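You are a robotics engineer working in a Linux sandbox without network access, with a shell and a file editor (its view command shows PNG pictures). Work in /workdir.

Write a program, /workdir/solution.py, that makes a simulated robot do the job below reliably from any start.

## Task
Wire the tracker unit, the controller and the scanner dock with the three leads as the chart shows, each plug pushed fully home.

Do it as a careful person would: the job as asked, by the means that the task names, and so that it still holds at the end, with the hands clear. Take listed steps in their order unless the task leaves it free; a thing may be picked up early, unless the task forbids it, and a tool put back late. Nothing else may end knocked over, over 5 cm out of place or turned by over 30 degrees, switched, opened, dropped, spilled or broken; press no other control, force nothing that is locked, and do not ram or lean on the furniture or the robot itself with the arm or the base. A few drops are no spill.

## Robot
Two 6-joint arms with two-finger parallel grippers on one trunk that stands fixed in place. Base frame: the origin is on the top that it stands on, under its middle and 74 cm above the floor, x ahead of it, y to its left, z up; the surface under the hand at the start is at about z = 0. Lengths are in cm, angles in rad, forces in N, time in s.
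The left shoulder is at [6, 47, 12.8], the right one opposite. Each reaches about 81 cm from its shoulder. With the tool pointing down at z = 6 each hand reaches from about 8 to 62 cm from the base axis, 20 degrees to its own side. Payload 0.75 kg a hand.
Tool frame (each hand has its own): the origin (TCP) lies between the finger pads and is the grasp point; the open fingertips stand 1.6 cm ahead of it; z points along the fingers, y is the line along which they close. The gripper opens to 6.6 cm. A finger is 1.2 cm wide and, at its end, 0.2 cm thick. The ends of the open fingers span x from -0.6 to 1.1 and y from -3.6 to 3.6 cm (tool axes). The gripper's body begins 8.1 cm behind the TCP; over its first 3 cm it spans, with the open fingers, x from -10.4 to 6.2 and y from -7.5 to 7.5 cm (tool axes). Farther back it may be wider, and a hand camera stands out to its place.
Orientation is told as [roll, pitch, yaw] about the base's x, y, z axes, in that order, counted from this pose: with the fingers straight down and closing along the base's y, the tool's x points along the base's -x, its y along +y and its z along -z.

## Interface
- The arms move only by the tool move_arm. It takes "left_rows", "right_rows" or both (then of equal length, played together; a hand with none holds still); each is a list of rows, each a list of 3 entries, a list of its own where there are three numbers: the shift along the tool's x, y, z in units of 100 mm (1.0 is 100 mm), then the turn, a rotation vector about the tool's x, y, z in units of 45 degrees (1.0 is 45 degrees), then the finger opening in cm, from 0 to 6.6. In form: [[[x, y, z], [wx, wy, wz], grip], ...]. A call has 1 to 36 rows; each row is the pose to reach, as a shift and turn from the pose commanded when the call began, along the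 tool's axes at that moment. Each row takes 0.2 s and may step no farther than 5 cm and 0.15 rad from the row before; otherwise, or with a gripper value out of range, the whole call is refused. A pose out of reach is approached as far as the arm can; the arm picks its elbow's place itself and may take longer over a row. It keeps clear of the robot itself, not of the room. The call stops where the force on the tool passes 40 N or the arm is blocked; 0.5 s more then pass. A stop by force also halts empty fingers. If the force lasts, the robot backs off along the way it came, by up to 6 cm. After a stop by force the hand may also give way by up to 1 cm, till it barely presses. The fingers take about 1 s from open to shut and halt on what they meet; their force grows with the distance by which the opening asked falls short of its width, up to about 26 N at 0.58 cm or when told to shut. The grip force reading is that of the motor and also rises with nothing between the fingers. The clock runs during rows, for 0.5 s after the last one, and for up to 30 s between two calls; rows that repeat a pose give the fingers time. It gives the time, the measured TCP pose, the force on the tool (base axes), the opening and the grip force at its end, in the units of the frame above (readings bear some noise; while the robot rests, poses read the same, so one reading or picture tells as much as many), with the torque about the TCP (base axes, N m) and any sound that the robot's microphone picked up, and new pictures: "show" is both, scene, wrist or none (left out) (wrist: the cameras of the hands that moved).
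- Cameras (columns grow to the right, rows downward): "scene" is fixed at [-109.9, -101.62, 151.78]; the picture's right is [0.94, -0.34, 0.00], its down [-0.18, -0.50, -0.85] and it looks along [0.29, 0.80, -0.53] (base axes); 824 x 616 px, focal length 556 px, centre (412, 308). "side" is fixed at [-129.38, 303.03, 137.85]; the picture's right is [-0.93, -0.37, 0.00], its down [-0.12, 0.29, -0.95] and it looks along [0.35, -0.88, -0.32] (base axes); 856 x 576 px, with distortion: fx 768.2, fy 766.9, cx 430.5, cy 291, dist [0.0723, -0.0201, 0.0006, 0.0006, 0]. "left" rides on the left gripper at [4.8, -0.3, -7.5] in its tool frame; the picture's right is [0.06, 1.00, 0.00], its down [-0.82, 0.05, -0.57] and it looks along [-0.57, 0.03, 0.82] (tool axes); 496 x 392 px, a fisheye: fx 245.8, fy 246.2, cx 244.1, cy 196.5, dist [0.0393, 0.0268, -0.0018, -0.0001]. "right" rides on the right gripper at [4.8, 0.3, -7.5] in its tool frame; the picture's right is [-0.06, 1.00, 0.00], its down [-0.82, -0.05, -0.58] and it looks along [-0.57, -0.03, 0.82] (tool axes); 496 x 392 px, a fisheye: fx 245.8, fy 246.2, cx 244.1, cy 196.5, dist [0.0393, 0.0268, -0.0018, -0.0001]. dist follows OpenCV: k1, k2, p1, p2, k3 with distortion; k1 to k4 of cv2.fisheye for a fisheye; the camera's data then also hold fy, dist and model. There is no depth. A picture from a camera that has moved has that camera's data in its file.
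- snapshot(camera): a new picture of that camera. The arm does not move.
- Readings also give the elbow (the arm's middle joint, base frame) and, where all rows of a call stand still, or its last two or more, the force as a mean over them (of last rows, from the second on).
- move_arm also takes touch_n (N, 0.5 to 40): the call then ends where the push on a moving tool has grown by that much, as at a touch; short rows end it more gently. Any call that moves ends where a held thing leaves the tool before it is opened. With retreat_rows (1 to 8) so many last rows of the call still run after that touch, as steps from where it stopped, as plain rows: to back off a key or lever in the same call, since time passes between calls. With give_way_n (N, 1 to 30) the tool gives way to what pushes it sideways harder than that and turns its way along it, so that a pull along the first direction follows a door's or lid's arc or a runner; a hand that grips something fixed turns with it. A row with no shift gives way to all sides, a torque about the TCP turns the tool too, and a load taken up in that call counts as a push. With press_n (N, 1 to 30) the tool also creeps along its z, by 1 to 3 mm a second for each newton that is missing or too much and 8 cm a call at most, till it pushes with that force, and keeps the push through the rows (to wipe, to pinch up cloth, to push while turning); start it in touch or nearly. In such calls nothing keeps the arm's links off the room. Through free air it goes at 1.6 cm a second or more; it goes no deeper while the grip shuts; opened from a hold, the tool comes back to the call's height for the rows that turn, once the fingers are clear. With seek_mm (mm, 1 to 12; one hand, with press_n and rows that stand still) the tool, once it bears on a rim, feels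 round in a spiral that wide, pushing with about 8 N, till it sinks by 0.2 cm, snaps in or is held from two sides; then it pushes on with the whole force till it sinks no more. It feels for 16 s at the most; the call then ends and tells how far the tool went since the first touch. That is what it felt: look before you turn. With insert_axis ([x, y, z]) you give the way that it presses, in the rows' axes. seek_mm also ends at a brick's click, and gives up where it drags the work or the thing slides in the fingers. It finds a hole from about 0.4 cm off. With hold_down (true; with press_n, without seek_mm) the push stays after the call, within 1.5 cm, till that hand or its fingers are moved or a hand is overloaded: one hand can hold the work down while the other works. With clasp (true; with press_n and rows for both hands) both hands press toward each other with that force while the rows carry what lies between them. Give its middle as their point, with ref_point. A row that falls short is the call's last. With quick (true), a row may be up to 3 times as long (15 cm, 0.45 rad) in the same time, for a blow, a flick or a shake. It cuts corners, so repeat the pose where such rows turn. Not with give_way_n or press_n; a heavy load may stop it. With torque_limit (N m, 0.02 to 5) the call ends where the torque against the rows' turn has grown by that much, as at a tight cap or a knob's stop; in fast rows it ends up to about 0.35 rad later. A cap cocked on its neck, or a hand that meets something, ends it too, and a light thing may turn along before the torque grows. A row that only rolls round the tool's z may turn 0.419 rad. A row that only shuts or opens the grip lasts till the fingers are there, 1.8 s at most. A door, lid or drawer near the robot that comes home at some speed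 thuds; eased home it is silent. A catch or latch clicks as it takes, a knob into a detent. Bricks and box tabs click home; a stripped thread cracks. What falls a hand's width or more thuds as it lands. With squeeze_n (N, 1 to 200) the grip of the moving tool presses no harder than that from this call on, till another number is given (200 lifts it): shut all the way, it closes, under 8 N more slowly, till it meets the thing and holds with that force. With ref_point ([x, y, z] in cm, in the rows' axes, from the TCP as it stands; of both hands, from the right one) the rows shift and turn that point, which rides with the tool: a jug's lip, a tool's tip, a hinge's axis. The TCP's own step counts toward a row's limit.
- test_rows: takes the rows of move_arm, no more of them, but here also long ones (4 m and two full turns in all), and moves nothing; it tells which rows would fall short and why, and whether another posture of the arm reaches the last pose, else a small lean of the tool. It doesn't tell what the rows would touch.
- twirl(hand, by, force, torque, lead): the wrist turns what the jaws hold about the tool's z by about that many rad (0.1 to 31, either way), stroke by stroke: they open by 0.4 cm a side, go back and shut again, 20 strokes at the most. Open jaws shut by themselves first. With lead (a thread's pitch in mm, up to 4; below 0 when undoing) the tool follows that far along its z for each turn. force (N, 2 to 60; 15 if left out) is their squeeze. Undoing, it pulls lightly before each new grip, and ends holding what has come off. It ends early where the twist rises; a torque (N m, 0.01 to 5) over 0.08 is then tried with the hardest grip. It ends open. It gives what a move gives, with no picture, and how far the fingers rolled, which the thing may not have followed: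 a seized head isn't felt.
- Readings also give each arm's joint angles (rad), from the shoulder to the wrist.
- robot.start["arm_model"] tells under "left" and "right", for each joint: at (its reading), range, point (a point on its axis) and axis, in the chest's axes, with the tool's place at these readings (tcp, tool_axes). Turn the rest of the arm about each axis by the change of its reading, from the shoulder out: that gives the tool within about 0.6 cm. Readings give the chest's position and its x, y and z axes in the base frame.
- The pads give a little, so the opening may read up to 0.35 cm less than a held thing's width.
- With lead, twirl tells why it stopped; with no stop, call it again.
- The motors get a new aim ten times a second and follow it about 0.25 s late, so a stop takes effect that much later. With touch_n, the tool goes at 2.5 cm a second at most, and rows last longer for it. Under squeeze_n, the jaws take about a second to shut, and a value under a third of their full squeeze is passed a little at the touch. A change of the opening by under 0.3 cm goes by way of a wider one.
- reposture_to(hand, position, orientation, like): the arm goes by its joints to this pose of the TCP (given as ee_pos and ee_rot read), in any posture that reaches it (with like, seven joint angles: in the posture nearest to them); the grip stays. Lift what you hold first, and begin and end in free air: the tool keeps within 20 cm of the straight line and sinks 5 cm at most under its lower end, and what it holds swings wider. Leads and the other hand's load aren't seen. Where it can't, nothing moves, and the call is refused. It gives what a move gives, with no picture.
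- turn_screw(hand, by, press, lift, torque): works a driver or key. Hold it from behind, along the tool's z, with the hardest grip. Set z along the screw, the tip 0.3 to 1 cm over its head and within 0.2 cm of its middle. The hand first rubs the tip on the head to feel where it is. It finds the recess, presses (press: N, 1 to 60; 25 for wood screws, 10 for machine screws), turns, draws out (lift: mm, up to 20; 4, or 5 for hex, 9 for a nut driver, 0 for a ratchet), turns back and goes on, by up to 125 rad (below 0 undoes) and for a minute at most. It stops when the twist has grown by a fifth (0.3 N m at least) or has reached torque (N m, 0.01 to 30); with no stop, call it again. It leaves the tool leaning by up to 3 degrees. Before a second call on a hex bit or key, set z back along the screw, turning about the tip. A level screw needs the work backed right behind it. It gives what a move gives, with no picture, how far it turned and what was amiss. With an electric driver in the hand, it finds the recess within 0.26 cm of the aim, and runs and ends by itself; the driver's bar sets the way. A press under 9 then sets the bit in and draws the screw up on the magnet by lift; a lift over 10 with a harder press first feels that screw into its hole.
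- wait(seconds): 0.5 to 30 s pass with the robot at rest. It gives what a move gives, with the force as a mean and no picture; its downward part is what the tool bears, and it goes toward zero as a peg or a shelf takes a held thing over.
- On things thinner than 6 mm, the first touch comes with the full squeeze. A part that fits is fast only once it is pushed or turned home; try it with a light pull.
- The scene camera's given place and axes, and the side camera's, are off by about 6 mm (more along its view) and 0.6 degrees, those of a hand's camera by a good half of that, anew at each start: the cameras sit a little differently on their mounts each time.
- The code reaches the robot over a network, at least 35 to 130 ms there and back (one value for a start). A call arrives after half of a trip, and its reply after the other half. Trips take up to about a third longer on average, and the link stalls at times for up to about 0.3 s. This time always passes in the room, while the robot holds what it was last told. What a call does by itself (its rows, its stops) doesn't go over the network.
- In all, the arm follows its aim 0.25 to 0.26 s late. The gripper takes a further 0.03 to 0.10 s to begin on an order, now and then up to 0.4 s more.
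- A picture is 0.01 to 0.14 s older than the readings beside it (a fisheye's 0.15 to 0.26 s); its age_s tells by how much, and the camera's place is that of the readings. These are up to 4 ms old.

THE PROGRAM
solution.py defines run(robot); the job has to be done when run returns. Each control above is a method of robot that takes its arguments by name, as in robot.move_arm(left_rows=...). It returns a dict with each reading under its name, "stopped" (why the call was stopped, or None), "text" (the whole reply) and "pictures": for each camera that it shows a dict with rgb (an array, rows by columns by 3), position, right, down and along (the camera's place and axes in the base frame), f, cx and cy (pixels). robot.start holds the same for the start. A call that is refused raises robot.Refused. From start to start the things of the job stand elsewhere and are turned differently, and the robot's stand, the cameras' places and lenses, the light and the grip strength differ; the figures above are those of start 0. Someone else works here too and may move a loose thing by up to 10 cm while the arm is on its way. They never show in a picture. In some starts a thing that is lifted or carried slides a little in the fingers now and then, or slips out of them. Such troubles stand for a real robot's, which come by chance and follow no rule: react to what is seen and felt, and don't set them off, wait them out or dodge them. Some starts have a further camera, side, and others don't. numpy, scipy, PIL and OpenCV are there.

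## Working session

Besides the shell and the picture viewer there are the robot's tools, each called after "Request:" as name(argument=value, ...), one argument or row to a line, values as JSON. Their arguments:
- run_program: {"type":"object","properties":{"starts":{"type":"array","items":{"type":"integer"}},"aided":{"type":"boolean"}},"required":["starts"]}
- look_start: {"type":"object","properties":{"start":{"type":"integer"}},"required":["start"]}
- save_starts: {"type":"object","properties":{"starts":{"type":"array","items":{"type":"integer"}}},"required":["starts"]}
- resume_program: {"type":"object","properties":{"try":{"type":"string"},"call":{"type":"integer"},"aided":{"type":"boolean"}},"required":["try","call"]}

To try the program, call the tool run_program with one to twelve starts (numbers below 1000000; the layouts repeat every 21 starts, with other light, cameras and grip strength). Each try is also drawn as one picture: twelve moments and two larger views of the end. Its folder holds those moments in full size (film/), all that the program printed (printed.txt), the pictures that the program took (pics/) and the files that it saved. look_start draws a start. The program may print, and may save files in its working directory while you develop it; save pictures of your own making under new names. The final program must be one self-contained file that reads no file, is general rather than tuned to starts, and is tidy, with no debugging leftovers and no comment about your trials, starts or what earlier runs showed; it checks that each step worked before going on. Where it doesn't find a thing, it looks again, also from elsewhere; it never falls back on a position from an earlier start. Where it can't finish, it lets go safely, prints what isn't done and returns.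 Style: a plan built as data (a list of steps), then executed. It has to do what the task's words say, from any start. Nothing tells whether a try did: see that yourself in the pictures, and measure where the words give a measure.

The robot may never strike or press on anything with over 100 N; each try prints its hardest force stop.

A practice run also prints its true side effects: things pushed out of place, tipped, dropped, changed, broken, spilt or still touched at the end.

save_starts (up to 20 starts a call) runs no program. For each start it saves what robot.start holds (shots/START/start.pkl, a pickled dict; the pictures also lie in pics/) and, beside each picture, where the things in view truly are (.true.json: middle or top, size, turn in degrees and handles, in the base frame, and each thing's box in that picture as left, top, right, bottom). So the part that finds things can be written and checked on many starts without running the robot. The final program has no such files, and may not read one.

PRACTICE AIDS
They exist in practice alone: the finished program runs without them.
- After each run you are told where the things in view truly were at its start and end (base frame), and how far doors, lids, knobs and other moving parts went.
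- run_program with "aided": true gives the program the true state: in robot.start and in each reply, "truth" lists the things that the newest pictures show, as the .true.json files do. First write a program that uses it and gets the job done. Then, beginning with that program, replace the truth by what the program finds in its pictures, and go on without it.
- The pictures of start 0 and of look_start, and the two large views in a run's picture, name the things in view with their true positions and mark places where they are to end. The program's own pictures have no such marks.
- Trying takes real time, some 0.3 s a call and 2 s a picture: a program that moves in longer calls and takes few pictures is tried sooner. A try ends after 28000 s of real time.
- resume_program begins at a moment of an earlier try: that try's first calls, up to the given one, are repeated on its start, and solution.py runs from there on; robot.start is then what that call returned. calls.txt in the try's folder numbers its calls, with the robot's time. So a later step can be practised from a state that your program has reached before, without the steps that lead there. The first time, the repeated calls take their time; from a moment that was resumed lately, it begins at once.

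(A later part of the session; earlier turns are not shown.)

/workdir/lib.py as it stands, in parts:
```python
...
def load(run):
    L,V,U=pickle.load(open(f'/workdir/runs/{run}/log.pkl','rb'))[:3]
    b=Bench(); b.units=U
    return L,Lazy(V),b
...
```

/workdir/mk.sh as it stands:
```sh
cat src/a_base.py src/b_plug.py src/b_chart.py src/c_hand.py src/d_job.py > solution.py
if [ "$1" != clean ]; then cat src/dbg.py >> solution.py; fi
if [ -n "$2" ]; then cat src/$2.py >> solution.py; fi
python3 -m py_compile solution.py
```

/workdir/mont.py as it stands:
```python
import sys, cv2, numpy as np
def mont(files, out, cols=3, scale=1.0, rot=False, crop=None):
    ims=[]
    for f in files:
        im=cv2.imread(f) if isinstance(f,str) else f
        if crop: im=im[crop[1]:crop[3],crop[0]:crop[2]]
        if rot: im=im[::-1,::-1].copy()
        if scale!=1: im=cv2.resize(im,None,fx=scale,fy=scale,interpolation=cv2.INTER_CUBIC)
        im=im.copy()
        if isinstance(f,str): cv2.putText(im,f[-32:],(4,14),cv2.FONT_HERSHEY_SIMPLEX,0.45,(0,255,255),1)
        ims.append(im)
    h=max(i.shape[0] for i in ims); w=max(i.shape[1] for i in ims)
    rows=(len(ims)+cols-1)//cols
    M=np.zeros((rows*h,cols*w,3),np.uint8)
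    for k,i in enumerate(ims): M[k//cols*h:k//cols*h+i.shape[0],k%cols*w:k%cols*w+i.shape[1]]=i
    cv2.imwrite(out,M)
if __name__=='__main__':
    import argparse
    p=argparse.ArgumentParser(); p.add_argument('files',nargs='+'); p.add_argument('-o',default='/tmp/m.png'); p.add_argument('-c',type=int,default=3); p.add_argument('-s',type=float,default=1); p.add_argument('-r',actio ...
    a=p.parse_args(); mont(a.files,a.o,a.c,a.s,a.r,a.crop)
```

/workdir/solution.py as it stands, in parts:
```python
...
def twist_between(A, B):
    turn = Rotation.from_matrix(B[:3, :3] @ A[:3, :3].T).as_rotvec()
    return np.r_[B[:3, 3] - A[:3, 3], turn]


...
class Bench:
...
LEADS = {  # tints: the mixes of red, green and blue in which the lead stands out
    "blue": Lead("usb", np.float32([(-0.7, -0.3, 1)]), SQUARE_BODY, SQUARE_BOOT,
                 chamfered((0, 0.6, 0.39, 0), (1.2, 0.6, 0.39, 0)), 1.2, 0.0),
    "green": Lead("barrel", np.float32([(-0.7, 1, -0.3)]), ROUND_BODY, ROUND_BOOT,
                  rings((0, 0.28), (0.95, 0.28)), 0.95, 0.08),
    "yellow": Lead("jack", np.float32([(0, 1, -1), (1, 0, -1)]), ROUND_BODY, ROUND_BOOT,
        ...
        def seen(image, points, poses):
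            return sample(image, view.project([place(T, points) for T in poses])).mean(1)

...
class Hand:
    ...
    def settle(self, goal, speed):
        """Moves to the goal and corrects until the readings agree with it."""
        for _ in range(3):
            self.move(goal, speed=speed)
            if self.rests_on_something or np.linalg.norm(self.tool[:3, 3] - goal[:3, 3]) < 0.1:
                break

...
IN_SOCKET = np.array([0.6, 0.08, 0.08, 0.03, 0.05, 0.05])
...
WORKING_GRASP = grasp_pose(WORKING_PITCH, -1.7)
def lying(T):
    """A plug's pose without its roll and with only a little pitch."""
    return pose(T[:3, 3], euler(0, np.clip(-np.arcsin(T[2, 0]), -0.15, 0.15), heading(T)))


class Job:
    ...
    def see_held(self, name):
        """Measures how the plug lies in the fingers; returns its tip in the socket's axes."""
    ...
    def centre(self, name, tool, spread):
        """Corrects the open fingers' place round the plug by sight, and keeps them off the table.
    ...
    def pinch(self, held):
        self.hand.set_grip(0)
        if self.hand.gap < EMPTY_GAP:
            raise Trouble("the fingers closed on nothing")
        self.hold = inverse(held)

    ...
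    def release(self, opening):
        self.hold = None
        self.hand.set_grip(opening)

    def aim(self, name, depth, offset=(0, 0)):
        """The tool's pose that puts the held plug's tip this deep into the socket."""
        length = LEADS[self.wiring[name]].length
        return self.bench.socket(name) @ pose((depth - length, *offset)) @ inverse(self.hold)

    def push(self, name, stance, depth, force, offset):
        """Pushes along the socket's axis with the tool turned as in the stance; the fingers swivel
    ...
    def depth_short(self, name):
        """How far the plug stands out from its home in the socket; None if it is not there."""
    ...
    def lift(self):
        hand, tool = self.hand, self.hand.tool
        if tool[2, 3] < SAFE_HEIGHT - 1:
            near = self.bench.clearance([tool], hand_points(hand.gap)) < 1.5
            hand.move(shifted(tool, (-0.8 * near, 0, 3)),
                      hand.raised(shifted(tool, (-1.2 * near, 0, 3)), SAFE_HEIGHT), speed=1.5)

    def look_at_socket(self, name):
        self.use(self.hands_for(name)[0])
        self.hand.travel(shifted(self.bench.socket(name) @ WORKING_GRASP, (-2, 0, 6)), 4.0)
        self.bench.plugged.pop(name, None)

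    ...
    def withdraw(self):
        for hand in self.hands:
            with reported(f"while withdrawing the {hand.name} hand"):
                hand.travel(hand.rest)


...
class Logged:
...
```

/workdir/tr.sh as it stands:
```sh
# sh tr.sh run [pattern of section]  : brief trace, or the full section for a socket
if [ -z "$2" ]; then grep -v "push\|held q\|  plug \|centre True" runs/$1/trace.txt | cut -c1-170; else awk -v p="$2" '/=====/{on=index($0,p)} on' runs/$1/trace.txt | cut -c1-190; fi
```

Request:
run_program(
  starts=[60,69,63,64,65,66,67,70,71,72,110,111],
)

```text
start 60: the program ran to its end; ended at 719 s after 481 calls; force stops 0; side effects: none; picture: runs/033_start60/film.png
truly, at the start (base frame, cm): blue lead middle [2.8, 5.0, 0.3]; blue plug middle [8.4, 19.1, 0.8], turned -74.0 degrees; blue plug middle [13.7, -4.4, 0.8], turned -73.0 degrees; green lead middle [6.4, -27.3, 0.3]; green plug middle [7.3, -12.8, 0.8], turned -54.0 degrees; green plug middle [19.3, -32.5, 0.8], turned -55.0 degrees; yellow lead middle [1.8, -11.8, 0.3]; yellow plug middle [14.7, 27.8, 0.8], turned -77.0 degrees; yellow plug middle [22.8, -45.8, 0.8], turned -86.0 degrees; lead carton middle [59.0, -47.0, 3.5], turned -96.0 degrees
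truly, at the end (base frame, cm): blue lead middle [19.0, 10.5, 2.6]; blue plug middle [27.0, 22.5, 5.0], turned -90.0 degrees; blue plug middle [27.0, -1.5, 5.0], turned -90.0 degrees; green lead middle [17.5, -23.9, 3.2]; green plug middle [26.9, -15.5, 5.0], turned -90.0 degrees; green plug middle [26.9, -32.5, 5.0], turned -89.0 degrees; yellow lead middle [13.5, -6.0, 1.3]; yellow plug middle [27.9, 30.0, 5.0], turned -90.0 degrees; yellow plug middle [27.9, -40.0, 5.0], turned -91.0 degrees; lead carton middle [59.0, -47.0, 3.5], turned -96.0 degrees
all three leads are connected

start 69: the program ran to its end; ended at 754 s after 540 calls; force stops 0; side effects: none; picture: runs/033_start69/film.png
truly, at the start (base frame, cm): blue lead middle [2.7, 21.8, 0.4]; blue plug middle [14.7, 30.4, 0.8], turned -109.0 degrees; blue plug middle [6.8, 7.6, 0.8], turned -109.0 degrees; green lead middle [5.9, -12.9, 0.4]; green plug middle [14.8, -2.5, 0.8], turned -99.0 degrees; green plug middle [13.5, -25.6, 0.8], turned -100.0 degrees; yellow lead middle [8.0, 13.1, 0.3]; yellow plug middle [24.5, 49.5, 0.8], turned -91.0 degrees; yellow plug middle [22.9, -24.5, 0.8], turned -94.0 degrees; wiring chart middle [56.4, 8.5, 13.3], turned -90.0 degrees
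truly, at the end (base frame, cm): blue lead middle [18.7, 20.5, 3.3]; blue plug middle [27.0, 32.5, 5.0], turned -90.0 degrees; blue plug middle [27.0, 8.5, 5.0], turned -90.0 degrees; green lead middle [17.4, -14.0, 3.4]; green plug middle [26.9, -5.5, 5.0], turned -90.0 degrees; green plug middle [26.9, -22.5, 5.0], turned -90.0 degrees; yellow lead middle [17.0, 4.8, 2.5]; yellow plug middle [27.9, 40.0, 5.0], turned -89.0 degrees; yellow plug middle [27.9, -30.0, 5.0], turned -90.0 degrees; lead carton middle [59.0, -37.0, 3.5], turned -96.0 degrees
all three leads are connected

start 63: the program ran to its end; ended at 787 s after 537 calls; force stops 0; side effects: none; picture: runs/033_start63/film.png
truly, at the start (base frame, cm): blue lead middle [9.3, 27.5, 0.3]; blue plug middle [19.2, 38.4, 0.8], turned -97.0 degrees; blue plug middle [16.3, 14.6, 0.8], turned -97.0 degrees; green lead middle [14.6, -5.8, 0.3]; green plug middle [21.9, 6.4, 0.8], turned -85.0 degrees; green plug middle [23.9, -16.5, 0.8], turned -85.0 degrees; yellow lead middle [3.2, 17.3, 0.3]; yellow plug middle [21.8, 52.8, 0.8], turned -95.0 degrees; yellow plug middle [15.5, -20.9, 0.8], turned -95.0 degrees; wiring chart middle [57.3, 18.1, 13.3], turned -93.0 degrees
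truly, at the end (base frame, cm): blue lead middle [18.7, 20.5, 3.3]; blue plug middle [27.0, 32.5, 5.0], turned -90.0 degrees; blue plug middle [27.0, 8.5, 5.0], turned -90.0 degrees; green lead middle [17.6, -14.7, 3.1]; green plug middle [26.8, -5.5, 5.0], turned -89.0 degrees; green plug middle [26.9, -22.5, 5.0], turned -90.0 degrees; yellow lead middle [11.0, 4.6, 1.3]; yellow plug middle [27.9, 40.0, 5.0], turned -89.0 degrees; yellow plug middle [27.9, -30.0, 5.0], turned -90.0 degrees; lead carton middle [59.0, -37.0, 3.5], turned -96.0 degrees; wiring chart middle [57.3, 18.1, 13.3], turned -93.0 degrees
all three leads are connected

start 64: the program ran to its end; ended at 715 s after 473 calls; force stops 0; side effects: none; picture: runs/033_start64/film.png
truly, at the start (base frame, cm): blue lead middle [8.7, 20.9, 0.3]; blue plug middle [21.1, 28.8, 0.8], turned -112.0 degrees; blue plug middle [12.1, 6.6, 0.8], turned -112.0 degrees; green lead middle [10.3, -3.4, 0.9]; green plug middle [20.0, 7.9, 0.8], turned -98.0 degrees; green plug middle [16.7, -14.9, 0.8], turned -98.0 degrees; yellow lead middle [1.5, 3.4, 0.3]; yellow plug middle [19.5, 39.4, 0.8], turned -94.0 degrees; yellow plug middle [14.6, -34.5, 0.8], turned -94.0 degrees; wiring chart middle [55.5, 0.5, 13.3], turned -91.0 degrees
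truly, at the end (base frame, cm): blue lead middle [18.7, 20.5, 3.3]; blue plug middle [27.0, 32.5, 5.0], turned -90.0 degrees; blue plug middle [27.0, 8.5, 5.0], turned -90.0 degrees; green lead middle [17.7, -15.3, 4.0]; green plug middle [26.9, -5.5, 5.0], turned -91.0 degrees; green plug middle [26.9, -22.5, 5.0], turned -90.0 degrees; yellow lead middle [10.1, 5.7, 1.3]; yellow plug middle [27.9, 40.0, 5.0], turned -90.0 degrees; yellow plug middle [27.9, -30.0, 5.0], turned -90.0 degrees; lead carton middle [59.0, -37.0, 3.5], turned -96.0 degrees
all three leads are connected

start 65: the program ran to its end; ended at 701 s after 498 calls; force stops 0; side effects: none; picture: runs/033_start65/film.png
truly, at the start (base frame, cm): blue lead middle [7.3, 8.1, 0.3]; blue plug middle [12.7, 21.8, 0.8], turned -76.0 degrees; blue plug middle [18.4, -1.5, 0.8], turned -76.0 degrees; green lead middle [9.3, -27.1, 0.3]; green plug middle [13.8, -13.7, 0.8], turned -73.0 degrees; green plug middle [20.6, -35.7, 0.8], turned -73.0 degrees; yellow lead middle [3.3, -4.7, 0.3]; yellow plug middle [18.6, 32.4, 0.8], turned -90.0 degrees; yellow plug middle [19.2, -41.6, 0.8], turned -89.0 degrees; lead carton middle [59.0, -47.0, 3.5], turned -96.0 degrees
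truly, at the end (base frame, cm): blue lead middle [18.7, 10.5, 3.3]; blue plug middle [27.0, 22.5, 5.0], turned -90.0 degrees; blue plug middle [27.0, -1.5, 5.0], turned -90.0 degrees; green lead middle [17.4, -23.9, 3.5]; green plug middle [26.8, -15.5, 5.0], turned -91.0 degrees; green plug middle [26.9, -32.5, 4.9], turned -90.0 degrees; yellow lead middle [9.8, -4.5, 1.4]; yellow plug middle [27.9, 30.0, 5.0], turned -90.0 degrees; yellow plug middle [27.9, -40.0, 5.0], turned -90.0 degrees; lead carton middle [59.0, -47.0, 3.5], turned -96.0 degrees
all three leads are connected

start 66: the program ran to its end; ended at 723 s after 511 calls; force stops 0; side effects: none; picture: runs/033_start66/film.png
truly, at the start (base frame, cm): blue lead middle [9.1, 21.7, 0.3]; blue plug middle [13.9, 35.6, 0.8], turned -73.0 degrees; blue plug middle [20.8, 12.6, 0.8], turned -73.0 degrees; green lead middle [2.1, -6.5, 0.5]; green plug middle [6.7, 7.1, 0.8], turned -71.0 degrees; green plug middle [13.4, -14.8, 0.8], turned -72.0 degrees; yellow lead middle [5.3, 5.0, 0.3]; yellow plug middle [22.4, 41.2, 0.8], turned -93.0 degrees; yellow plug middle [19.1, -32.7, 0.8], turned -97.0 degrees; wiring chart middle [59.2, 3.4, 13.3], turned -91.0 degrees; lead carton middle [59.0, -37.0, 3.5], turned -96.0 degrees
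truly, at the end (base frame, cm): blue lead middle [18.9, 20.5, 2.9]; blue plug middle [27.0, 32.5, 5.0], turned -90.0 degrees; blue plug middle [27.0, 8.5, 5.0], turned -90.0 degrees; green lead middle [17.4, -14.0, 3.4]; green plug middle [26.9, -5.5, 5.0], turned -91.0 degrees; green plug middle [26.9, -22.5, 5.0], turned -90.0 degrees; yellow lead middle [9.7, 4.9, 1.3]; yellow plug middle [27.9, 40.0, 5.0], turned -90.0 degrees; yellow plug middle [27.9, -30.0, 5.0], turned -90.0 degrees; lead carton middle [59.0, -37.0, 3.5], turned -96.0 degrees
all three leads are connected

start 67: the program ran to its end; ended at 796 s after 532 calls; force stops 0; side effects: none; picture: runs/033_start67/film.png
truly, at the start (base frame, cm): blue lead middle [8.9, 16.0, 0.3]; blue plug middle [18.4, 27.0, 0.8], turned -95.0 degrees; blue plug middle [16.3, 3.1, 0.8], turned -95.0 degrees; green lead middle [0.2, -5.3, 0.5]; green plug middle [5.4, 7.9, 0.8], turned -76.0 degrees; green plug middle [11.1, -14.4, 0.8], turned -75.0 degrees; yellow lead middle [6.3, 2.6, 0.3]; yellow plug middle [23.1, 39.0, 0.8], turned -92.0 degrees; yellow plug middle [20.6, -34.9, 0.8], turned -92.0 degrees; wiring chart middle [59.7, 14.9, 13.3], turned -87.0 degrees
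truly, at the end (base frame, cm): blue lead middle [18.7, 20.7, 3.3]; blue plug middle [27.0, 32.5, 5.0], turned -90.0 degrees; blue plug middle [27.0, 8.5, 5.0], turned -90.0 degrees; green lead middle [17.5, -13.9, 3.0]; green plug middle [26.9, -5.5, 5.0], turned -90.0 degrees; green plug middle [26.9, -22.5, 4.9], turned -90.0 degrees; yellow lead middle [10.3, 4.9, 1.3]; yellow plug middle [27.8, 40.0, 5.0], turned -90.0 degrees; yellow plug middle [27.9, -30.0, 5.0], turned -90.0 degrees; lead carton middle [59.0, -37.0, 3.5], turned -96.0 degrees
all three leads are connected

start 70: the program ran to its end; ended at 766 s after 505 calls; force stops 0; side effects: none; picture: runs/033_start70/film.png
truly, at the start (base frame, cm): blue lead middle [6.3, 5.1, 0.3]; blue plug middle [19.8, 10.4, 0.8], turned -126.0 degrees; blue plug middle [6.8, -9.8, 0.8], turned -124.0 degrees; green lead middle [11.2, -13.3, 0.3]; green plug middle [21.4, -3.4, 0.8], turned -100.0 degrees; green plug middle [17.5, -26.1, 0.8], turned -100.0 degrees; yellow lead middle [7.4, -7.4, 0.3]; yellow plug middle [22.0, 29.9, 0.8], turned -87.0 degrees; yellow plug middle [23.4, -44.1, 0.8], turned -89.0 degrees; lead carton middle [59.0, -47.0, 3.5], turned -96.0 degrees
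truly, at the end (base frame, cm): blue lead middle [19.1, 10.5, 2.4]; blue plug middle [27.0, 22.5, 5.0], turned -89.0 degrees; blue plug middle [27.0, -1.5, 5.0], turned -90.0 degrees; green lead middle [17.6, -24.0, 2.8]; green plug middle [26.9, -15.5, 5.0], turned -90.0 degrees; green plug middle [26.9, -32.5, 4.9], turned -89.0 degrees; yellow lead middle [15.2, -3.9, 1.2]; yellow plug middle [27.9, 30.0, 5.0], turned -90.0 degrees; yellow plug middle [27.9, -40.0, 5.0], turned -90.0 degrees; lead carton middle [59.0, -47.0, 3.5], turned -96.0 degrees
all three leads are connected

start 71: the program ran to its end; ended at 665 s after 433 calls; force stops 0; side effects: none; picture: runs/033_start71/film.png
truly, at the start (base frame, cm): blue lead middle [8.1, 26.7, 0.3]; blue plug middle [21.6, 32.5, 0.8], turned -122.0 degrees; blue plug middle [9.1, 12.0, 0.8], turned -121.0 degrees; green lead middle [9.1, -7.1, 0.3]; green plug middle [20.9, 0.7, 0.8], turned -111.0 degrees; green plug middle [12.7, -20.9, 0.8], turned -111.0 degrees; yellow lead middle [5.4, 2.3, 0.3]; yellow plug middle [19.4, 39.9, 0.8], turned -88.0 degrees; yellow plug middle [22.4, -34.0, 0.8], turned -88.0 degrees; wiring chart middle [61.3, 5.4, 13.3], turned -89.0 degrees; lead carton middle [59.0, -37.0, 3.5], turned -96.0 degrees
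truly, at the end (base frame, cm): blue lead middle [18.9, 20.5, 2.8]; blue plug middle [27.0, 32.5, 5.0], turned -90.0 degrees; blue plug middle [27.0, 8.5, 5.0], turned -90.0 degrees; green lead middle [17.6, -13.9, 2.9]; green plug middle [26.8, -5.5, 5.0], turned -90.0 degrees; green plug middle [26.9, -22.5, 5.0], turned -90.0 degrees; yellow lead middle [10.3, 4.0, 1.3]; yellow plug middle [27.9, 40.0, 5.0], turned -90.0 degrees; yellow plug middle [27.9, -30.0, 5.0], turned -90.0 degrees; lead carton middle [59.0, -37.0, 3.5], turned -96.0 degrees
all three leads are connected

start 72: the program ran to its end; ended at 786 s after 539 calls; force stops 0; side effects: none; picture: runs/033_start72/film.png
truly, at the start (base frame, cm): blue lead middle [12.0, 20.1, 0.3]; blue plug middle [23.7, 29.0, 0.8], turned -107.0 degrees; blue plug middle [16.6, 6.1, 0.8], turned -107.0 degrees; green lead middle [3.0, -4.0, 0.3]; green plug middle [5.6, 10.0, 0.8], turned -65.0 degrees; green plug middle [15.4, -10.8, 0.8], turned -65.0 degrees; yellow lead middle [1.8, 5.6, 0.3]; yellow plug middle [21.9, 40.5, 0.8], turned -97.0 degrees; yellow plug middle [12.9, -33.0, 0.8], turned -97.0 degrees; wiring chart middle [55.9, 6.4, 13.3], turned -93.0 degrees; lead carton middle [59.0, -37.0, 3.5], turned -96.0 degrees
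truly, at the end (base frame, cm): blue lead middle [19.3, 20.7, 2.3]; blue plug middle [27.0, 32.5, 5.0], turned -90.0 degrees; blue plug middle [27.0, 8.5, 5.0], turned -90.0 degrees; green lead middle [17.6, -13.9, 3.1]; green plug middle [26.9, -5.5, 5.0], turned -90.0 degrees; green plug middle [26.9, -22.5, 5.0], turned -90.0 degrees; yellow lead middle [9.9, 5.5, 1.3]; yellow plug middle [27.9, 40.0, 5.0], turned -90.0 degrees; yellow plug middle [27.9, -30.0, 5.0], turned -90.0 degrees; lead carton middle [59.0, -37.0, 3.5], turned -96.0 degrees
all three leads are connected

start 110: the program ran to its end; ended at 816 s after 520 calls; force stops 0; side effects: none; picture: runs/033_start110/film.png
truly, at the start (base frame, cm): blue lead middle [11.8, 26.3, 0.3]; blue plug middle [23.5, 35.2, 0.8], turned -108.0 degrees; blue plug middle [16.3, 12.3, 0.8], turned -108.0 degrees; green lead middle [6.7, -11.0, 0.3]; green plug middle [18.5, -3.1, 0.8], turned -110.0 degrees; green plug middle [10.5, -24.7, 0.8], turned -111.0 degrees; yellow lead middle [5.4, 15.7, 0.3]; yellow plug middle [21.0, 52.7, 0.8], turned -90.0 degrees; yellow plug middle [20.9, -21.4, 0.8], turned -90.0 degrees; wiring chart middle [61.2, 5.8, 13.3], turned -89.0 degrees
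truly, at the end (base frame, cm): blue lead middle [18.7, 20.5, 3.2]; blue plug middle [27.0, 32.5, 4.9], turned -90.0 degrees; blue plug middle [27.0, 8.5, 5.0], turned -90.0 degrees; green lead middle [17.8, -14.2, 2.5]; green plug middle [26.9, -5.5, 5.0], turned -90.0 degrees; green plug middle [26.9, -22.5, 5.0], turned -90.0 degrees; yellow lead middle [16.5, 5.0, 1.2]; yellow plug middle [27.9, 40.0, 5.0], turned -89.0 degrees; yellow plug middle [27.9, -30.0, 5.0], turned -90.0 degrees; lead carton middle [59.0, -37.0, 3.5], turned -96.0 degrees
all three leads are connected

start 111: the program ran to its end; ended at 737 s after 503 calls; force stops 0; side effects: none; picture: runs/033_start111/film.png
truly, at the start (base frame, cm): blue lead middle [2.7, 21.8, 0.4]; blue plug middle [14.7, 30.4, 0.8], turned -109.0 degrees; blue plug middle [6.8, 7.6, 0.8], turned -109.0 degrees; green lead middle [5.9, -12.9, 0.4]; green plug middle [14.8, -2.5, 0.8], turned -99.0 degrees; green plug middle [13.5, -25.6, 0.8], turned -100.0 degrees; yellow lead middle [8.0, 13.1, 0.3]; yellow plug middle [24.5, 49.5, 0.8], turned -91.0 degrees; yellow plug middle [22.9, -24.5, 0.8], turned -94.0 degrees; wiring chart middle [56.4, 8.5, 13.3], turned -90.0 degrees; lead carton middle [59.0, -37.0, 3.5], turned -96.0 degrees
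truly, at the end (base frame, cm): blue lead middle [18.7, 21.1, 3.7]; blue plug middle [27.0, 32.5, 5.0], turned -90.0 degrees; blue plug middle [27.0, 8.5, 5.0], turned -89.0 degrees; green lead middle [17.4, -14.0, 3.3]; green plug middle [26.9, -5.5, 5.0], turned -91.0 degrees; green plug middle [26.8, -22.5, 4.9], turned -89.0 degrees; yellow lead middle [16.9, 4.7, 3.0]; yellow plug middle [27.9, 40.0, 5.0], turned -90.0 degrees; yellow plug middle [27.9, -30.0, 5.0], turned -90.0 degrees; lead carton middle [59.0, -37.0, 3.5], turned -96.0 degrees
all three leads are connected
```

```bash
cd /workdir; for a in "033_start63 SENSOR" "033_start65 SENSOR" "033_start71 SENSOR" "033_start67 SYNC" "033_start111 POWER" "033_start64 SENSOR"; do set -- $a; echo "#### $a"; sh tr.sh $1 $2 | grep -v -e plug -e grasp -e centre | cut -c1-170 | tail -22; done
```

```text
#### 033_start63 SENSOR
  57   held q 0.98 loc 30 pad [-1.69 -0.   -0.06] rot [-0.1  -0.55] tip [-3.94 12.07 -3.23] [-1.37  4.51] F [ 0.09  0.42 -2.9 ] 1.46
  60   held q 1.00 loc 149 pad [-1.69 -0.01 -0.06] rot [-0.01 -0.45] tip [-1.99  0.05  0.59] [ 0.13 -0.24] F [0.41 1.61 1.46] 1.46
  62   held q 0.99 loc 137 pad [-1.69 -0.   -0.06] rot [ 0.02 -0.43] tip [-1.23 -0.15 -0.21] [ 0.31 -0.45] F [-0.26 -1.01 -0.93] 1.46
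  64   held q 1.00 loc 131 pad [-1.68 -0.01 -0.06] rot [ 0.14 -0.39] tip [-0.71  0.02  0.16] [ 0.17 -0.16] F [-0.61 -0.95 -0.11] 1.46
  64  push [0.3 1.5] [[0.   0.08]]
  66   held q 1.00 loc 118 pad [-1.7  -0.   -0.05] rot [-0.6  -0.13] tip [0.11 0.01 0.06] [-0.72  0.33] F [-2.74 -2.3  -2.85] 1.46
  66  push [0.3 4.5] [[0.   0.08]]
  68   held q 1.00 loc 119 pad [-1.67 -0.   -0.06] rot [-0.02 -0.2 ] tip [0.25 0.02 0.06] [-0.09  0.33] F [-5.89 -0.77 -0.63] 1.46
  68  push [0.55 4.  ] [[0.02 0.06]]
  70   held q 1.00 loc 118 pad [-1.68 -0.   -0.06] rot [-0.32 -0.27] tip [0.33 0.01 0.06] [-0.11  0.1 ] F [-6.52 -3.11 -0.55] 1.46
  70  push [0.63 7.  ] [[0.02 0.06]]
  72   held q 1.00 loc 117 pad [-1.67 -0.   -0.05] rot [ 1.04 -0.41] tip [0.43 0.01 0.07] [ 1.25 -0.06] F [-9.38 -3.38 -0.74] 1.46
  72  push [ 0.73 10.  ] [[0.02 0.06]]
  73    SOUND snap
  74   held q 1.00 loc 118 pad [-1.66 -0.   -0.05] rot [ 0.89 -0.41] tip [0.9  0.01 0.05] [ 0.89 -0.27] F [-11.36  -1.12  -1.11] 1.46
  74  push [ 0.95 16.  ] [[0.02 0.06]]
  76   held q 0.99 loc 116 pad [-1.68 -0.   -0.02] rot [-0.11 -0.45] tip [0.94 0.   0.04] [ 0.23 -0.26] F [-19.76  -5.58  -1.48] 1.46
  76  push [0.94 0.  ] [[0.02 0.06]]
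  78   held q 0.99 loc 115 pad [-1.66 -0.   -0.04] rot [-0.05 -0.44] tip [0.92 0.   0.06] [-0.   -0.02] F [-0.42 -1.41 -1.65] 1.46
  80   short 0.0 q 1.00 loc 125 [-0.03  0.01  0.04  0.57  0.32 -0.05]
 491 ===== check SENSOR
 493   short 0.08 q 1.00 loc 177 [-0.12  0.02  0.06 -0.1  -0.06  0.83]
#### 033_start65 SENSOR
  60   held q 1.00 loc 127 pad [-1.7 -0.  -0. ] rot [-0.42 -0.09] tip [-0.59 -0.28 -0.21] [ 0.42 -0.2 ] F [-0.08 -0.37 -0.95] 1.44
  62   held q 0.99 loc 127 pad [-1.7 -0.  -0. ] rot [-0.56 -0.1 ] tip [-0.51  0.05  0.15] [-0.07 -0.18] F [ 0.37  1.72 -0.71] 1.44
  62  push [0.3 1.5] [[0.   0.08]]
  64   held q 1.00 loc 111 pad [-1.67 -0.   -0.04] rot [-1.84  0.13] tip [0.12 0.02 0.09] [-1.18  0.3 ] F [-2.95 -1.58 -1.45] 1.44
  64  push [0.3 4.5] [[0.   0.08]]
  66   held q 1.00 loc 110 pad [-1.67 -0.   -0.04] rot [-1.63  0.11] tip [0.24 0.01 0.09] [-1.03 -0.03] F [-5.26 -0.97 -3.76] 1.44
  66  push [0.54 4.  ] [[0.01 0.09]]
  68   held q 1.00 loc 106 pad [-1.68 -0.   -0.03] rot [-1.58  0.08] tip [0.28 0.02 0.08] [0.25 0.08] F [-5.47  0.36  1.17] 1.44
  68  push [0.58 7.  ] [[0.01 0.09]]
  70   held q 1.00 loc 112 pad [-1.67 -0.   -0.02] rot [-0.37 -0.03] tip [0.36 0.02 0.09] [ 1.46 -0.39] F [-9.46 -2.51 -1.45] 1.44
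  70  push [ 0.66 10.  ] [[0.01 0.09]]
  72   held q 1.00 loc 110 pad [-1.66 -0.   -0.02] rot [-0.3  -0.12] tip [0.45 0.01 0.09] [ 1.71 -0.41] F [-10.6    0.79  -2.4 ] 1.44
  72  push [ 0.75 13.  ] [[0.01 0.09]]
  73    SOUND snap
  74   held q 1.00 loc 112 pad [-1.64 -0.   -0.01] rot [1.94 0.1 ] tip [0.82 0.02 0.06] [ 3.62 -0.25] F [-12.51   2.17  -0.44] 1.44
  74  push [ 0.95 16.  ] [[0.01 0.09]]
  76   held q 0.99 loc 111 pad [-1.66 -0.01  0.  ] rot [1.7  0.16] tip [0.84 0.02 0.05] [ 3.66 -0.13] F [-18.54  -1.85  -0.99] 1.44
  76  push [0.84 0.  ] [[0.01 0.09]]
  78   held q 1.00 loc 111 pad [-1.65 -0.   -0.01] rot [1.74 0.03] tip [0.82 0.02 0.06] [ 3.41 -0.26] F [ 0.13 -0.65 -1.24] 1.44
  80   short 0.05 q 1.00 loc 121 [-0.12  0.01  0.1   1.14  2.69 -0.4 ]
 476 ===== check SENSOR
 478   short 0.07 q 1.00 loc 157 [-0.07  0.03 -0.   -0.36  3.35 -1.05]
#### 033_start71 SENSOR
  55   held q 0.99 loc 124 pad [-1.64  0.01 -0.08] rot [-0.38 -1.05] tip [-0.49 -0.24 -0.12] [0.01 0.28] F [ 0.14 -0.77 -1.22] 1.5
  57   held q 0.99 loc 122 pad [-1.65  0.01 -0.07] rot [-0.39 -1.02] tip [-0.7   0.02 -0.02] [0.1  0.21] F [-0.66 -1.58 -1.08] 1.5
  57  push [0.3 1.5] [[0.   0.08]]
  59   held q 0.98 loc 120 pad [-1.64  0.01 -0.08] rot [ 0.91 -0.08] tip [ 0.15 -0.    0.04] [1.53 0.88] F [-1.87 -0.61 -1.68] 1.5
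  59  push [0.3 4.5] [[0.   0.08]]
  61   held q 0.96 loc 119 pad [-1.63  0.01 -0.09] rot [ 1.61 -0.16] tip [ 0.26 -0.01  0.04] [2.35 0.57] F [-5.37 -1.63 -1.77] 1.5
  61  push [0.56 4.  ] [[-0.01  0.04]]
  63   held q 0.99 loc 123 pad [-1.59  0.01 -0.1 ] rot [ 2.98 -0.32] tip [ 0.33 -0.    0.05] [ 1.7  -0.36] F [-6.51 -3.67 -1.56] 1.5
  63  push [0.63 7.  ] [[-0.01  0.04]]
  65   held q 1.00 loc 117 pad [-1.59  0.01 -0.1 ] rot [ 2.95 -0.34] tip [0.41 0.   0.05] [ 1.65 -0.17] F [-9.7  -3.76 -0.97] 1.5
  65  push [ 0.71 10.  ] [[-0.01  0.04]]
  67   held q 0.99 loc 118 pad [-1.59  0.01 -0.09] rot [ 4.07 -0.46] tip [0.5  0.   0.05] [ 2.91 -0.46] F [-12.44  -2.32  -0.07] 1.5
  67  push [ 0.8 13. ] [[-0.01  0.04]]
  68    SOUND snap
  69   held q 0.96 loc 118 pad [-1.58  0.01 -0.09] rot [ 4.17 -0.43] tip [ 0.86 -0.    0.03] [ 2.87 -0.54] F [-14.41  -2.39  -2.68] 1.5
  69  push [ 0.95 16.  ] [[-0.01  0.04]]
  71   held q 1.00 loc 118 pad [-1.57  0.01 -0.09] rot [ 3.94 -0.47] tip [0.87 0.   0.03] [ 2.68 -0.47] F [-19.57  -3.66  -0.26] 1.5
  71  push [0.87 0.  ] [[-0.01  0.04]]
  73   held q 1.00 loc 115 pad [-1.56  0.01 -0.11] rot [ 2.64 -0.62] tip [0.85 0.   0.05] [ 1.16 -0.33] F [ 0.41  0.5  -1.25] 1.5
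  75   short 0.04 q 1.00 loc 126 [-0.08  0.01  0.05 -0.29  1.01 -0.15]
 409 ===== check SENSOR
 411   short 0.05 q 1.00 loc 174 [-0.02  0.02 -0.04 -0.18  1.44 -0.57]
#### 033_start67 SYNC
 300  push [2.21 8.5 ] [[0.03 0.02]]
 302   held q 1.00 loc 37 pad [-1.76  0.   -0.19] rot [-0.    0.33] tip [ 2.   -0.12 -0.03] [ 0.04 -0.42] F [-8.25 -1.06 -0.97] 1.43
 302  push [ 2.3 11.5] [[0.03 0.02]]
 304   held q 1.00 loc 40 pad [-1.73  0.01 -0.21] rot [0.   0.34] tip [ 2.09 -0.12 -0.02] [ 0.12 -0.43] F [-11.92  -0.89  -1.98] 1.43
 304  push [ 2.39 14.5 ] [[0.03 0.02]]
 306   held q 1.00 loc 45 pad [-1.69  0.   -0.2 ] rot [1.66 0.25] tip [ 2.4  -0.13 -0.05] [ 1.35 -0.37] F [-10.71  -0.88  -5.82] 1.43
 306  push [ 2.7 14.8] [[0.03 0.02]]
 308   held q 0.99 loc 45 pad [-1.7   0.01 -0.19] rot [1.66 0.27] tip [ 2.7  -0.13 -0.05] [ 1.3  -0.61] F [-10.27  -0.42  -5.26] 1.43
 308  push [ 3.  15.1] [[0.03 0.02]]
 310   held q 0.99 loc 49 pad [-1.69  0.01 -0.19] rot [1.82 0.26] tip [ 2.87 -0.13 -0.06] [ 1.72 -0.44] F [-13.66  -0.24  -3.97] 1.43
 310  push [ 3.  15.4] [[0.03 0.02]]
 311    SOUND snap
 312   held q 1.00 loc 49 pad [-1.7   0.01 -0.19] rot [1.78 0.26] tip [ 2.95 -0.14 -0.08] [ 1.75 -0.38] F [-11.03  -1.56  -5.84] 1.43
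 312  push [ 3.  18.4] [[0.03 0.02]]
 314   held q 1.00 loc 49 pad [-1.68  0.01 -0.2 ] rot [2.19 0.09] tip [ 2.98 -0.15 -0.09] [ 2.   -0.64] F [-11.44  -3.28  -5.34] 1.43
 314  push [2.98 0.  ] [[0.03 0.02]]
 316   held q 0.99 loc 50 pad [-1.71  0.01 -0.17] rot [1.63 0.26] tip [ 2.99 -0.13 -0.06] [ 1.36 -0.58] F [ 1.78 -1.71 -1.27] 1.43
 318   short 0.07 q 1.00 loc 64 [-0.11  0.02  0.05 -0.98  0.76 -0.43]
 502 ===== clear SYNC
 505   from foot 1.05 loc 39
 520 ===== check SYNC
 522   short 0.12 q 1.00 loc 61 [-0.13 -0.    0.    0.11  2.16 -0.42]
#### 033_start111 POWER
 431  push [0.3 1.5] [[0.   0.08]]
 433   held q 0.93 loc 40 pad [-1.2  -0.01  0.05] rot [-2.87 -0.04] tip [0.07 0.05 0.1 ] [-2.74  0.16] F [-3.74 -0.8  -0.16] 1.44
 433  push [0.3 4.5] [[0.   0.08]]
 435   held q 0.92 loc 38 pad [-1.2  -0.01  0.04] rot [-2.81 -0.1 ] tip [ 0.17 -0.02  0.16] [-3.    0.23] F [-5.2   0.32 -4.42] 1.44
 435  push [0.3 8. ] [[0.   0.08]]
 437   held q 0.92 loc 38 pad [-1.2  -0.01  0.04] rot [-2.75 -0.01] tip [ 0.23 -0.05  0.18] [-2.86  0.18] F [-8.56 -0.65 -3.58] 1.44
 437  push [0.53 4.  ] [[-0.05  0.15]]
 439   held q 0.99 loc 39 pad [-1.21 -0.01  0.04] rot [-5.61 -0.19] tip [ 0.26 -0.07  0.17] [-2.51 -0.1 ] F [-6.9  -0.73 -0.41] 1.44
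 439  push [0.56 7.  ] [[-0.05  0.15]]
 441   held q 0.99 loc 35 pad [-1.21 -0.    0.04] rot [-6.37 -0.14] tip [ 0.28 -0.04  0.19] [-3.17 -0.24] F [-9.26 -0.53 -4.52] 1.44
 441  push [ 0.58 10.  ] [[-0.05  0.15]]
 443   held q 0.97 loc 38 pad [-1.2  -0.    0.04] rot [-6.23 -0.1 ] tip [ 0.35 -0.1   0.22] [-3.3 -0.1] F [-12.83  -0.96  -2.1 ] 1.44
 443  push [ 0.65 13.  ] [[-0.05  0.15]]
 444    SOUND snap
 445   held q 0.92 loc 35 pad [-1.18 -0.01  0.03] rot [-3.91  0.29] tip [0.82 0.02 0.12] [-0.71  0.2 ] F [-12.81  -0.14  -3.88] 1.44
 445  push [ 0.95 16.  ] [[-0.05  0.15]]
 447   held q 0.96 loc 34 pad [-1.16 -0.01  0.03] rot [-2.81  0.11] tip [0.75 0.06 0.18] [-2.9  -0.33] F [-18.63  -0.11   2.41] 1.44
 447  push [0.75 0.  ] [[-0.05  0.15]]
 449   held q 0.95 loc 38 pad [-1.16 -0.01  0.03] rot [-2.73  0.13] tip [0.79 0.03 0.14] [-1.44  0.29] F [ 0.21 -0.48 -4.23] 1.44
 451   short 0.06 q 1.00 loc 52 [-0.12  0.01  0.08  0.43 -1.29  0.69]
 498 ===== check POWER
 500   short 0.09 q 1.00 loc 97 [-0.14  0.01  0.08  0.13  1.24  0.29]
#### 033_start64 SENSOR
  71   held q 1.00 loc 115 pad [-1.74 -0.   -0.06] rot [-0.09 -0.08] tip [-0.55 -0.12 -0.06] [ 0.44 -0.12] F [ 0.59  2.5  -0.74] 1.44
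  73   held q 1.00 loc 117 pad [-1.75 -0.   -0.05] rot [-0.15 -0.06] tip [-0.55 -0.05  0.03] [-0.04  0.03] F [ 0.33  1.37 -0.35] 1.44
  73  push [0.3 1.5] [[0.   0.08]]
  75   held q 0.95 loc 111 pad [-1.71  0.   -0.09] rot [0.48 0.1 ] tip [0.12 0.03 0.06] [ 0.72 -0.06] F [-1.77 -0.35 -2.76] 1.44
  75  push [0.3 4.5] [[0.   0.08]]
  77   held q 0.99 loc 106 pad [-1.7  -0.   -0.09] rot [0.7  0.08] tip [0.27 0.01 0.06] [1.04 0.11] F [-4.67  0.7  -4.56] 1.44
  77  push [0.57 4.  ] [[0.01 0.06]]
  79   held q 1.00 loc 106 pad [-1.69  0.   -0.1 ] rot [0.94 0.09] tip [0.36 0.01 0.06] [0.63 0.15] F [-5.6  -3.49 -3.26] 1.44
  79  push [0.66 7.  ] [[0.01 0.06]]
  81   held q 1.00 loc 105 pad [-1.69  0.   -0.08] rot [ 1.78 -0.1 ] tip [0.45 0.02 0.06] [ 1.52 -0.15] F [-10.06  -4.08  -0.46] 1.44
  81  push [ 0.75 10.  ] [[0.01 0.06]]
  83   held q 1.00 loc 104 pad [-1.68  0.   -0.07] rot [ 3.36 -0.08] tip [ 0.67 -0.    0.04] [ 2.9  -0.34] F [-10.86  -1.43  -1.04] 1.44
  83  push [ 0.95 10.3 ] [[0.01 0.06]]
  84    SOUND snap
  85   held q 0.97 loc 99 pad [-1.68  0.   -0.06] rot [ 3.35 -0.13] tip [ 0.89 -0.03  0.03] [ 2.79 -0.27] F [-12.52  -1.53   0.23] 1.44
  85  push [ 0.95 16.  ] [[0.01 0.06]]
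  87   held q 1.00 loc 98 pad [-1.64  0.   -0.09] rot [1.19 0.07] tip [ 0.9  -0.03  0.06] [ 1.03 -0.49] F [-20.32  -6.32  -1.87] 1.44
  87  push [0.9 0. ] [[0.01 0.06]]
  89   held q 0.93 loc 95 pad [-1.63  0.   -0.11] rot [-0.75 -0.18] tip [ 0.89 -0.04  0.09] [-1.46 -0.35] F [ 0.87  0.77 -1.51] 1.44
  91   short 0.02 q 1.00 loc 103 [-0.05  0.01  0.03  0.36 -1.05 -0.45]
 449 ===== check SENSOR
 451   short 0.05 q 1.00 loc 158 [-0.04  0.03 -0.01  0.27  0.68 -0.79]
```

```bash
cd /workdir; cp solution.py /tmp/solution_033.py; cat > /tmp/mkexp.py <<'E'
import sys; sys.path.insert(0,'/workdir')
from lib import *
run,name=sys.argv[1:3]
L,V,b=load(run); n=len(L); print('calls',n)
U={k:v.tolist() for k,v in b.units.items()}
M={d['hand']:d['mount'].tolist() for k,d in dict.items(V) if k>30}
E={h:[(d['read'].tolist(),twist_between(d['read'],d['tool']).tolist()) for k,d in dict.items(V) if d['hand']==h and k>n-40] for h in ('left','right')}
open('/workdir/src/exp15.py','w').write(f'''
def run(robot):
    robot=Logged(robot); name='{name}'
    j=Job(robot); j.bench.units={{k:np.array(v) for k,v in {U}.items()}}
    for h in j.hands:
        h.mount=np.array({M}[h.name]); h.errors=[(np.array(a),np.array(b)) for a,b in {E}[h.name]]
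    j.wiring=dict(SYNC='yellow',TRIGGER='yellow',DATA='blue',CAMERA='blue',SENSOR='green',POWER='green'); j.bench.plugged=dict(j.wiring)
    j.look_at_socket(name); j.depth_short(name)
    j.hand.settle(lying(j.seen[name]) @ WORKING_GRASP, speed=1.0); j.centre(name, WORKING_GRASP, IN_SOCKET); j.pinch(WORKING_GRASP)
    tip=j.see_held(name); st=j.aim(name,0); L=LEADS[j.wiring[name]].length
    for f in (-2,-4,-6,0,8,16,22,0,-6,-9,-12,-15,0,8,16,0):
        tip=j.push(name,st,min(tip[0]+0.1*np.sign(f),L),f,np.clip(tip[1:],-.15,.15))
    j.release(3.2); j.depth_short(name); j.lift(); j.withdraw()
''')
E
python3 /tmp/mkexp.py 033_start67 SYNC; sh mk.sh dbg exp15; tail -1 runs/033_start67/calls.txt
```

```text
calls 532
532 796.0 s move_arm
```

Request:
resume_program(
  try="033_start67",
  call=532,
)

```text
start 67: the program ran to its end; ended at 886 s after 58 calls; force stops 0; side effects: none; picture: runs/034_start67/film.png
truly, at the start (base frame, cm): blue lead middle [8.9, 16.0, 0.3]; blue plug middle [18.4, 27.0, 0.8], turned -95.0 degrees; blue plug middle [16.3, 3.1, 0.8], turned -95.0 degrees; green lead middle [0.2, -5.3, 0.5]; green plug middle [5.4, 7.9, 0.8], turned -76.0 degrees; green plug middle [11.1, -14.4, 0.8], turned -75.0 degrees; yellow lead middle [6.3, 2.6, 0.3]; yellow plug middle [23.1, 39.0, 0.8], turned -92.0 degrees; yellow plug middle [20.6, -34.9, 0.8], turned -92.0 degrees; wiring chart middle [59.7, 14.9, 13.3], turned -87.0 degrees
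truly, at the end (base frame, cm): blue lead middle [18.7, 20.8, 3.4]; blue plug middle [27.0, 32.5, 5.0], turned -90.0 degrees; blue plug middle [27.0, 8.5, 5.0], turned -90.0 degrees; green lead middle [17.5, -13.9, 2.9]; green plug middle [26.9, -5.5, 5.0], turned -90.0 degrees; green plug middle [26.8, -22.5, 4.8], turned -89.0 degrees; yellow lead middle [10.3, 4.9, 1.2]; yellow plug middle [27.8, 40.0, 5.0], turned -90.0 degrees; yellow plug middle [27.9, -30.0, 5.0], turned -90.0 degrees; lead carton middle [59.0, -37.0, 3.5], turned -96.0 degrees; wiring chart middle [59.7, 14.9, 13.3], turned -87.0 degrees
```

```bash
cd /workdir; cut -c1-170 runs/034_start67/trace.txt
```

```text
   3   short 0.16 q 1.00 loc 55 [-0.23 -0.    0.09 -0.26  0.9  -0.24]
  19   centre True [27.86 39.75  5.08  0.    1.08 -0.32] q 1.00 off [-0.24  0.03 -0.17  0.42  1.25  0.12] F [ 3.08 -0.54  0.16]
  20   pinch 1.45 [ 26.34  39.71   6.43  -0.48 -17.31  -0.3 ] [ 3.62 -0.3  -0.03]
  21   held q 0.94 loc 33 pad [-1.52  0.01  0.2 ] rot [0.67 0.71] tip [ 2.94 -0.11 -0.09] [ 1.13 -0.15] F [ 3.62 -0.3  -0.03] 1.45
  21  push [ 2.84 -2.  ] [[-0.11 -0.09]]
  23   held q 0.93 loc 30 pad [-1.5   0.    0.17] rot [0.07 0.32] tip [ 2.9  -0.13 -0.03] [-0.33 -0.17] F [2.32 0.67 1.53] 1.45
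  23  push [ 2.8 -4. ] [[-0.13 -0.03]]
  25   held q 0.91 loc 31 pad [-1.51  0.    0.18] rot [0.41 0.39] tip [ 2.91 -0.14 -0.07] [ 0.13 -0.2 ] F [4.1  0.42 0.97] 1.45
  25  push [ 2.81 -6.  ] [[-0.14 -0.07]]
  27   held q 0.92 loc 30 pad [-1.51  0.    0.17] rot [0.05 0.42] tip [ 2.87 -0.13 -0.02] [-0.55  0.04] F [4.88 0.44 4.22] 1.45
  27  push [2.87 0.  ] [[-0.13 -0.02]]
  29   held q 0.92 loc 30 pad [-1.51  0.    0.17] rot [0.01 0.41] tip [ 2.86 -0.13 -0.  ] [-0.54 -0.16] F [0.61 0.74 0.9 ] 1.45
  29  push [2.96 8.  ] [[-0.13 -0.  ]]
  31   held q 0.91 loc 31 pad [-1.52  0.    0.17] rot [-0.08  0.34] tip [ 2.87 -0.13 -0.01] [-0.25 -0.07] F [-5.36 -1.93  0.1 ] 1.45
  31  push [ 2.97 16.  ] [[-0.13 -0.01]]
  33   held q 0.92 loc 31 pad [-1.51  0.01  0.17] rot [0.77 0.24] tip [ 3.07 -0.14 -0.09] [ 0.79 -1.46] F [-13.96  -0.96   0.08] 1.45
  33  push [ 3. 22.] [[-0.14 -0.09]]
  35   held q 0.92 loc 29 pad [-1.48  0.    0.17] rot [ 1.14 -0.05] tip [ 3.08 -0.14 -0.1 ] [ 1.03 -1.05] F [-20.22   0.31   0.46] 1.45
  35  push [3. 0.] [[-0.14 -0.1 ]]
  37   held q 0.92 loc 31 pad [-1.48  0.    0.17] rot [0.55 0.2 ] tip [ 3.05 -0.13 -0.07] [-0.05 -0.12] F [0.3  0.06 2.26] 1.45
  37  push [ 2.95 -6.  ] [[-0.13 -0.07]]
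  39   held q 0.92 loc 31 pad [-1.48  0.    0.16] rot [0.45 0.36] tip [ 3.03 -0.15 -0.07] [-0.05 -0.36] F [ 7.79 -0.95  1.69] 1.45
  39  push [ 2.93 -9.  ] [[-0.15 -0.07]]
  41   held q 0.95 loc 31 pad [-1.5   0.    0.16] rot [0.52 0.37] tip [ 2.96 -0.14 -0.04] [-0.03  0.01] F [8.59 0.4  2.73] 1.45
  41  push [  2.86 -12.  ] [[-0.14 -0.04]]
  43   held q 0.94 loc 30 pad [-1.49  0.    0.14] rot [-0.06  0.51] tip [ 2.86 -0.13 -0.02] [-0.61 -0.21] F [8.63 0.66 5.46] 1.45
  43  push [  2.76 -15.  ] [[-0.13 -0.02]]
  45   held q 0.91 loc 31 pad [-1.53 -0.    0.15] rot [-0.6   0.63] tip [ 2.75 -0.14 -0.04] [-0.87 -0.07] F [9.38 1.73 8.43] 1.45
  45  push [2.75 0.  ] [[-0.14 -0.04]]
  47   held q 0.94 loc 30 pad [-1.53  0.    0.15] rot [-0.22  0.46] tip [ 2.77 -0.16 -0.07] [-0.31 -0.34] F [-1.8   0.33  2.9 ] 1.45
  47  push [2.87 8.  ] [[-0.15 -0.07]]
  49   held q 1.00 loc 29 pad [-1.52  0.    0.14] rot [-0.6   0.46] tip [ 2.74 -0.14 -0.03] [-0.8  -0.23] F [-8.1  -0.11  0.66] 1.45
  49  push [ 2.84 16.  ] [[-0.14 -0.03]]
  51   held q 0.94 loc 31 pad [-1.52  0.    0.16] rot [1.65 0.17] tip [ 2.96 -0.15 -0.08] [ 1.07 -0.55] F [-9.71  0.15 -3.33] 1.45
  51  push [2.96 0.  ] [[-0.15 -0.08]]
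  53   held q 0.95 loc 31 pad [-1.51  0.    0.14] rot [0.33 0.28] tip [ 2.93 -0.13 -0.04] [-0.07 -0.32] F [-0.44 -0.15  1.29] 1.45
  55   short 0.14 q 1.00 loc 47 [-0.15  0.02  0.02 -0.14 -0.08 -0.87]
```

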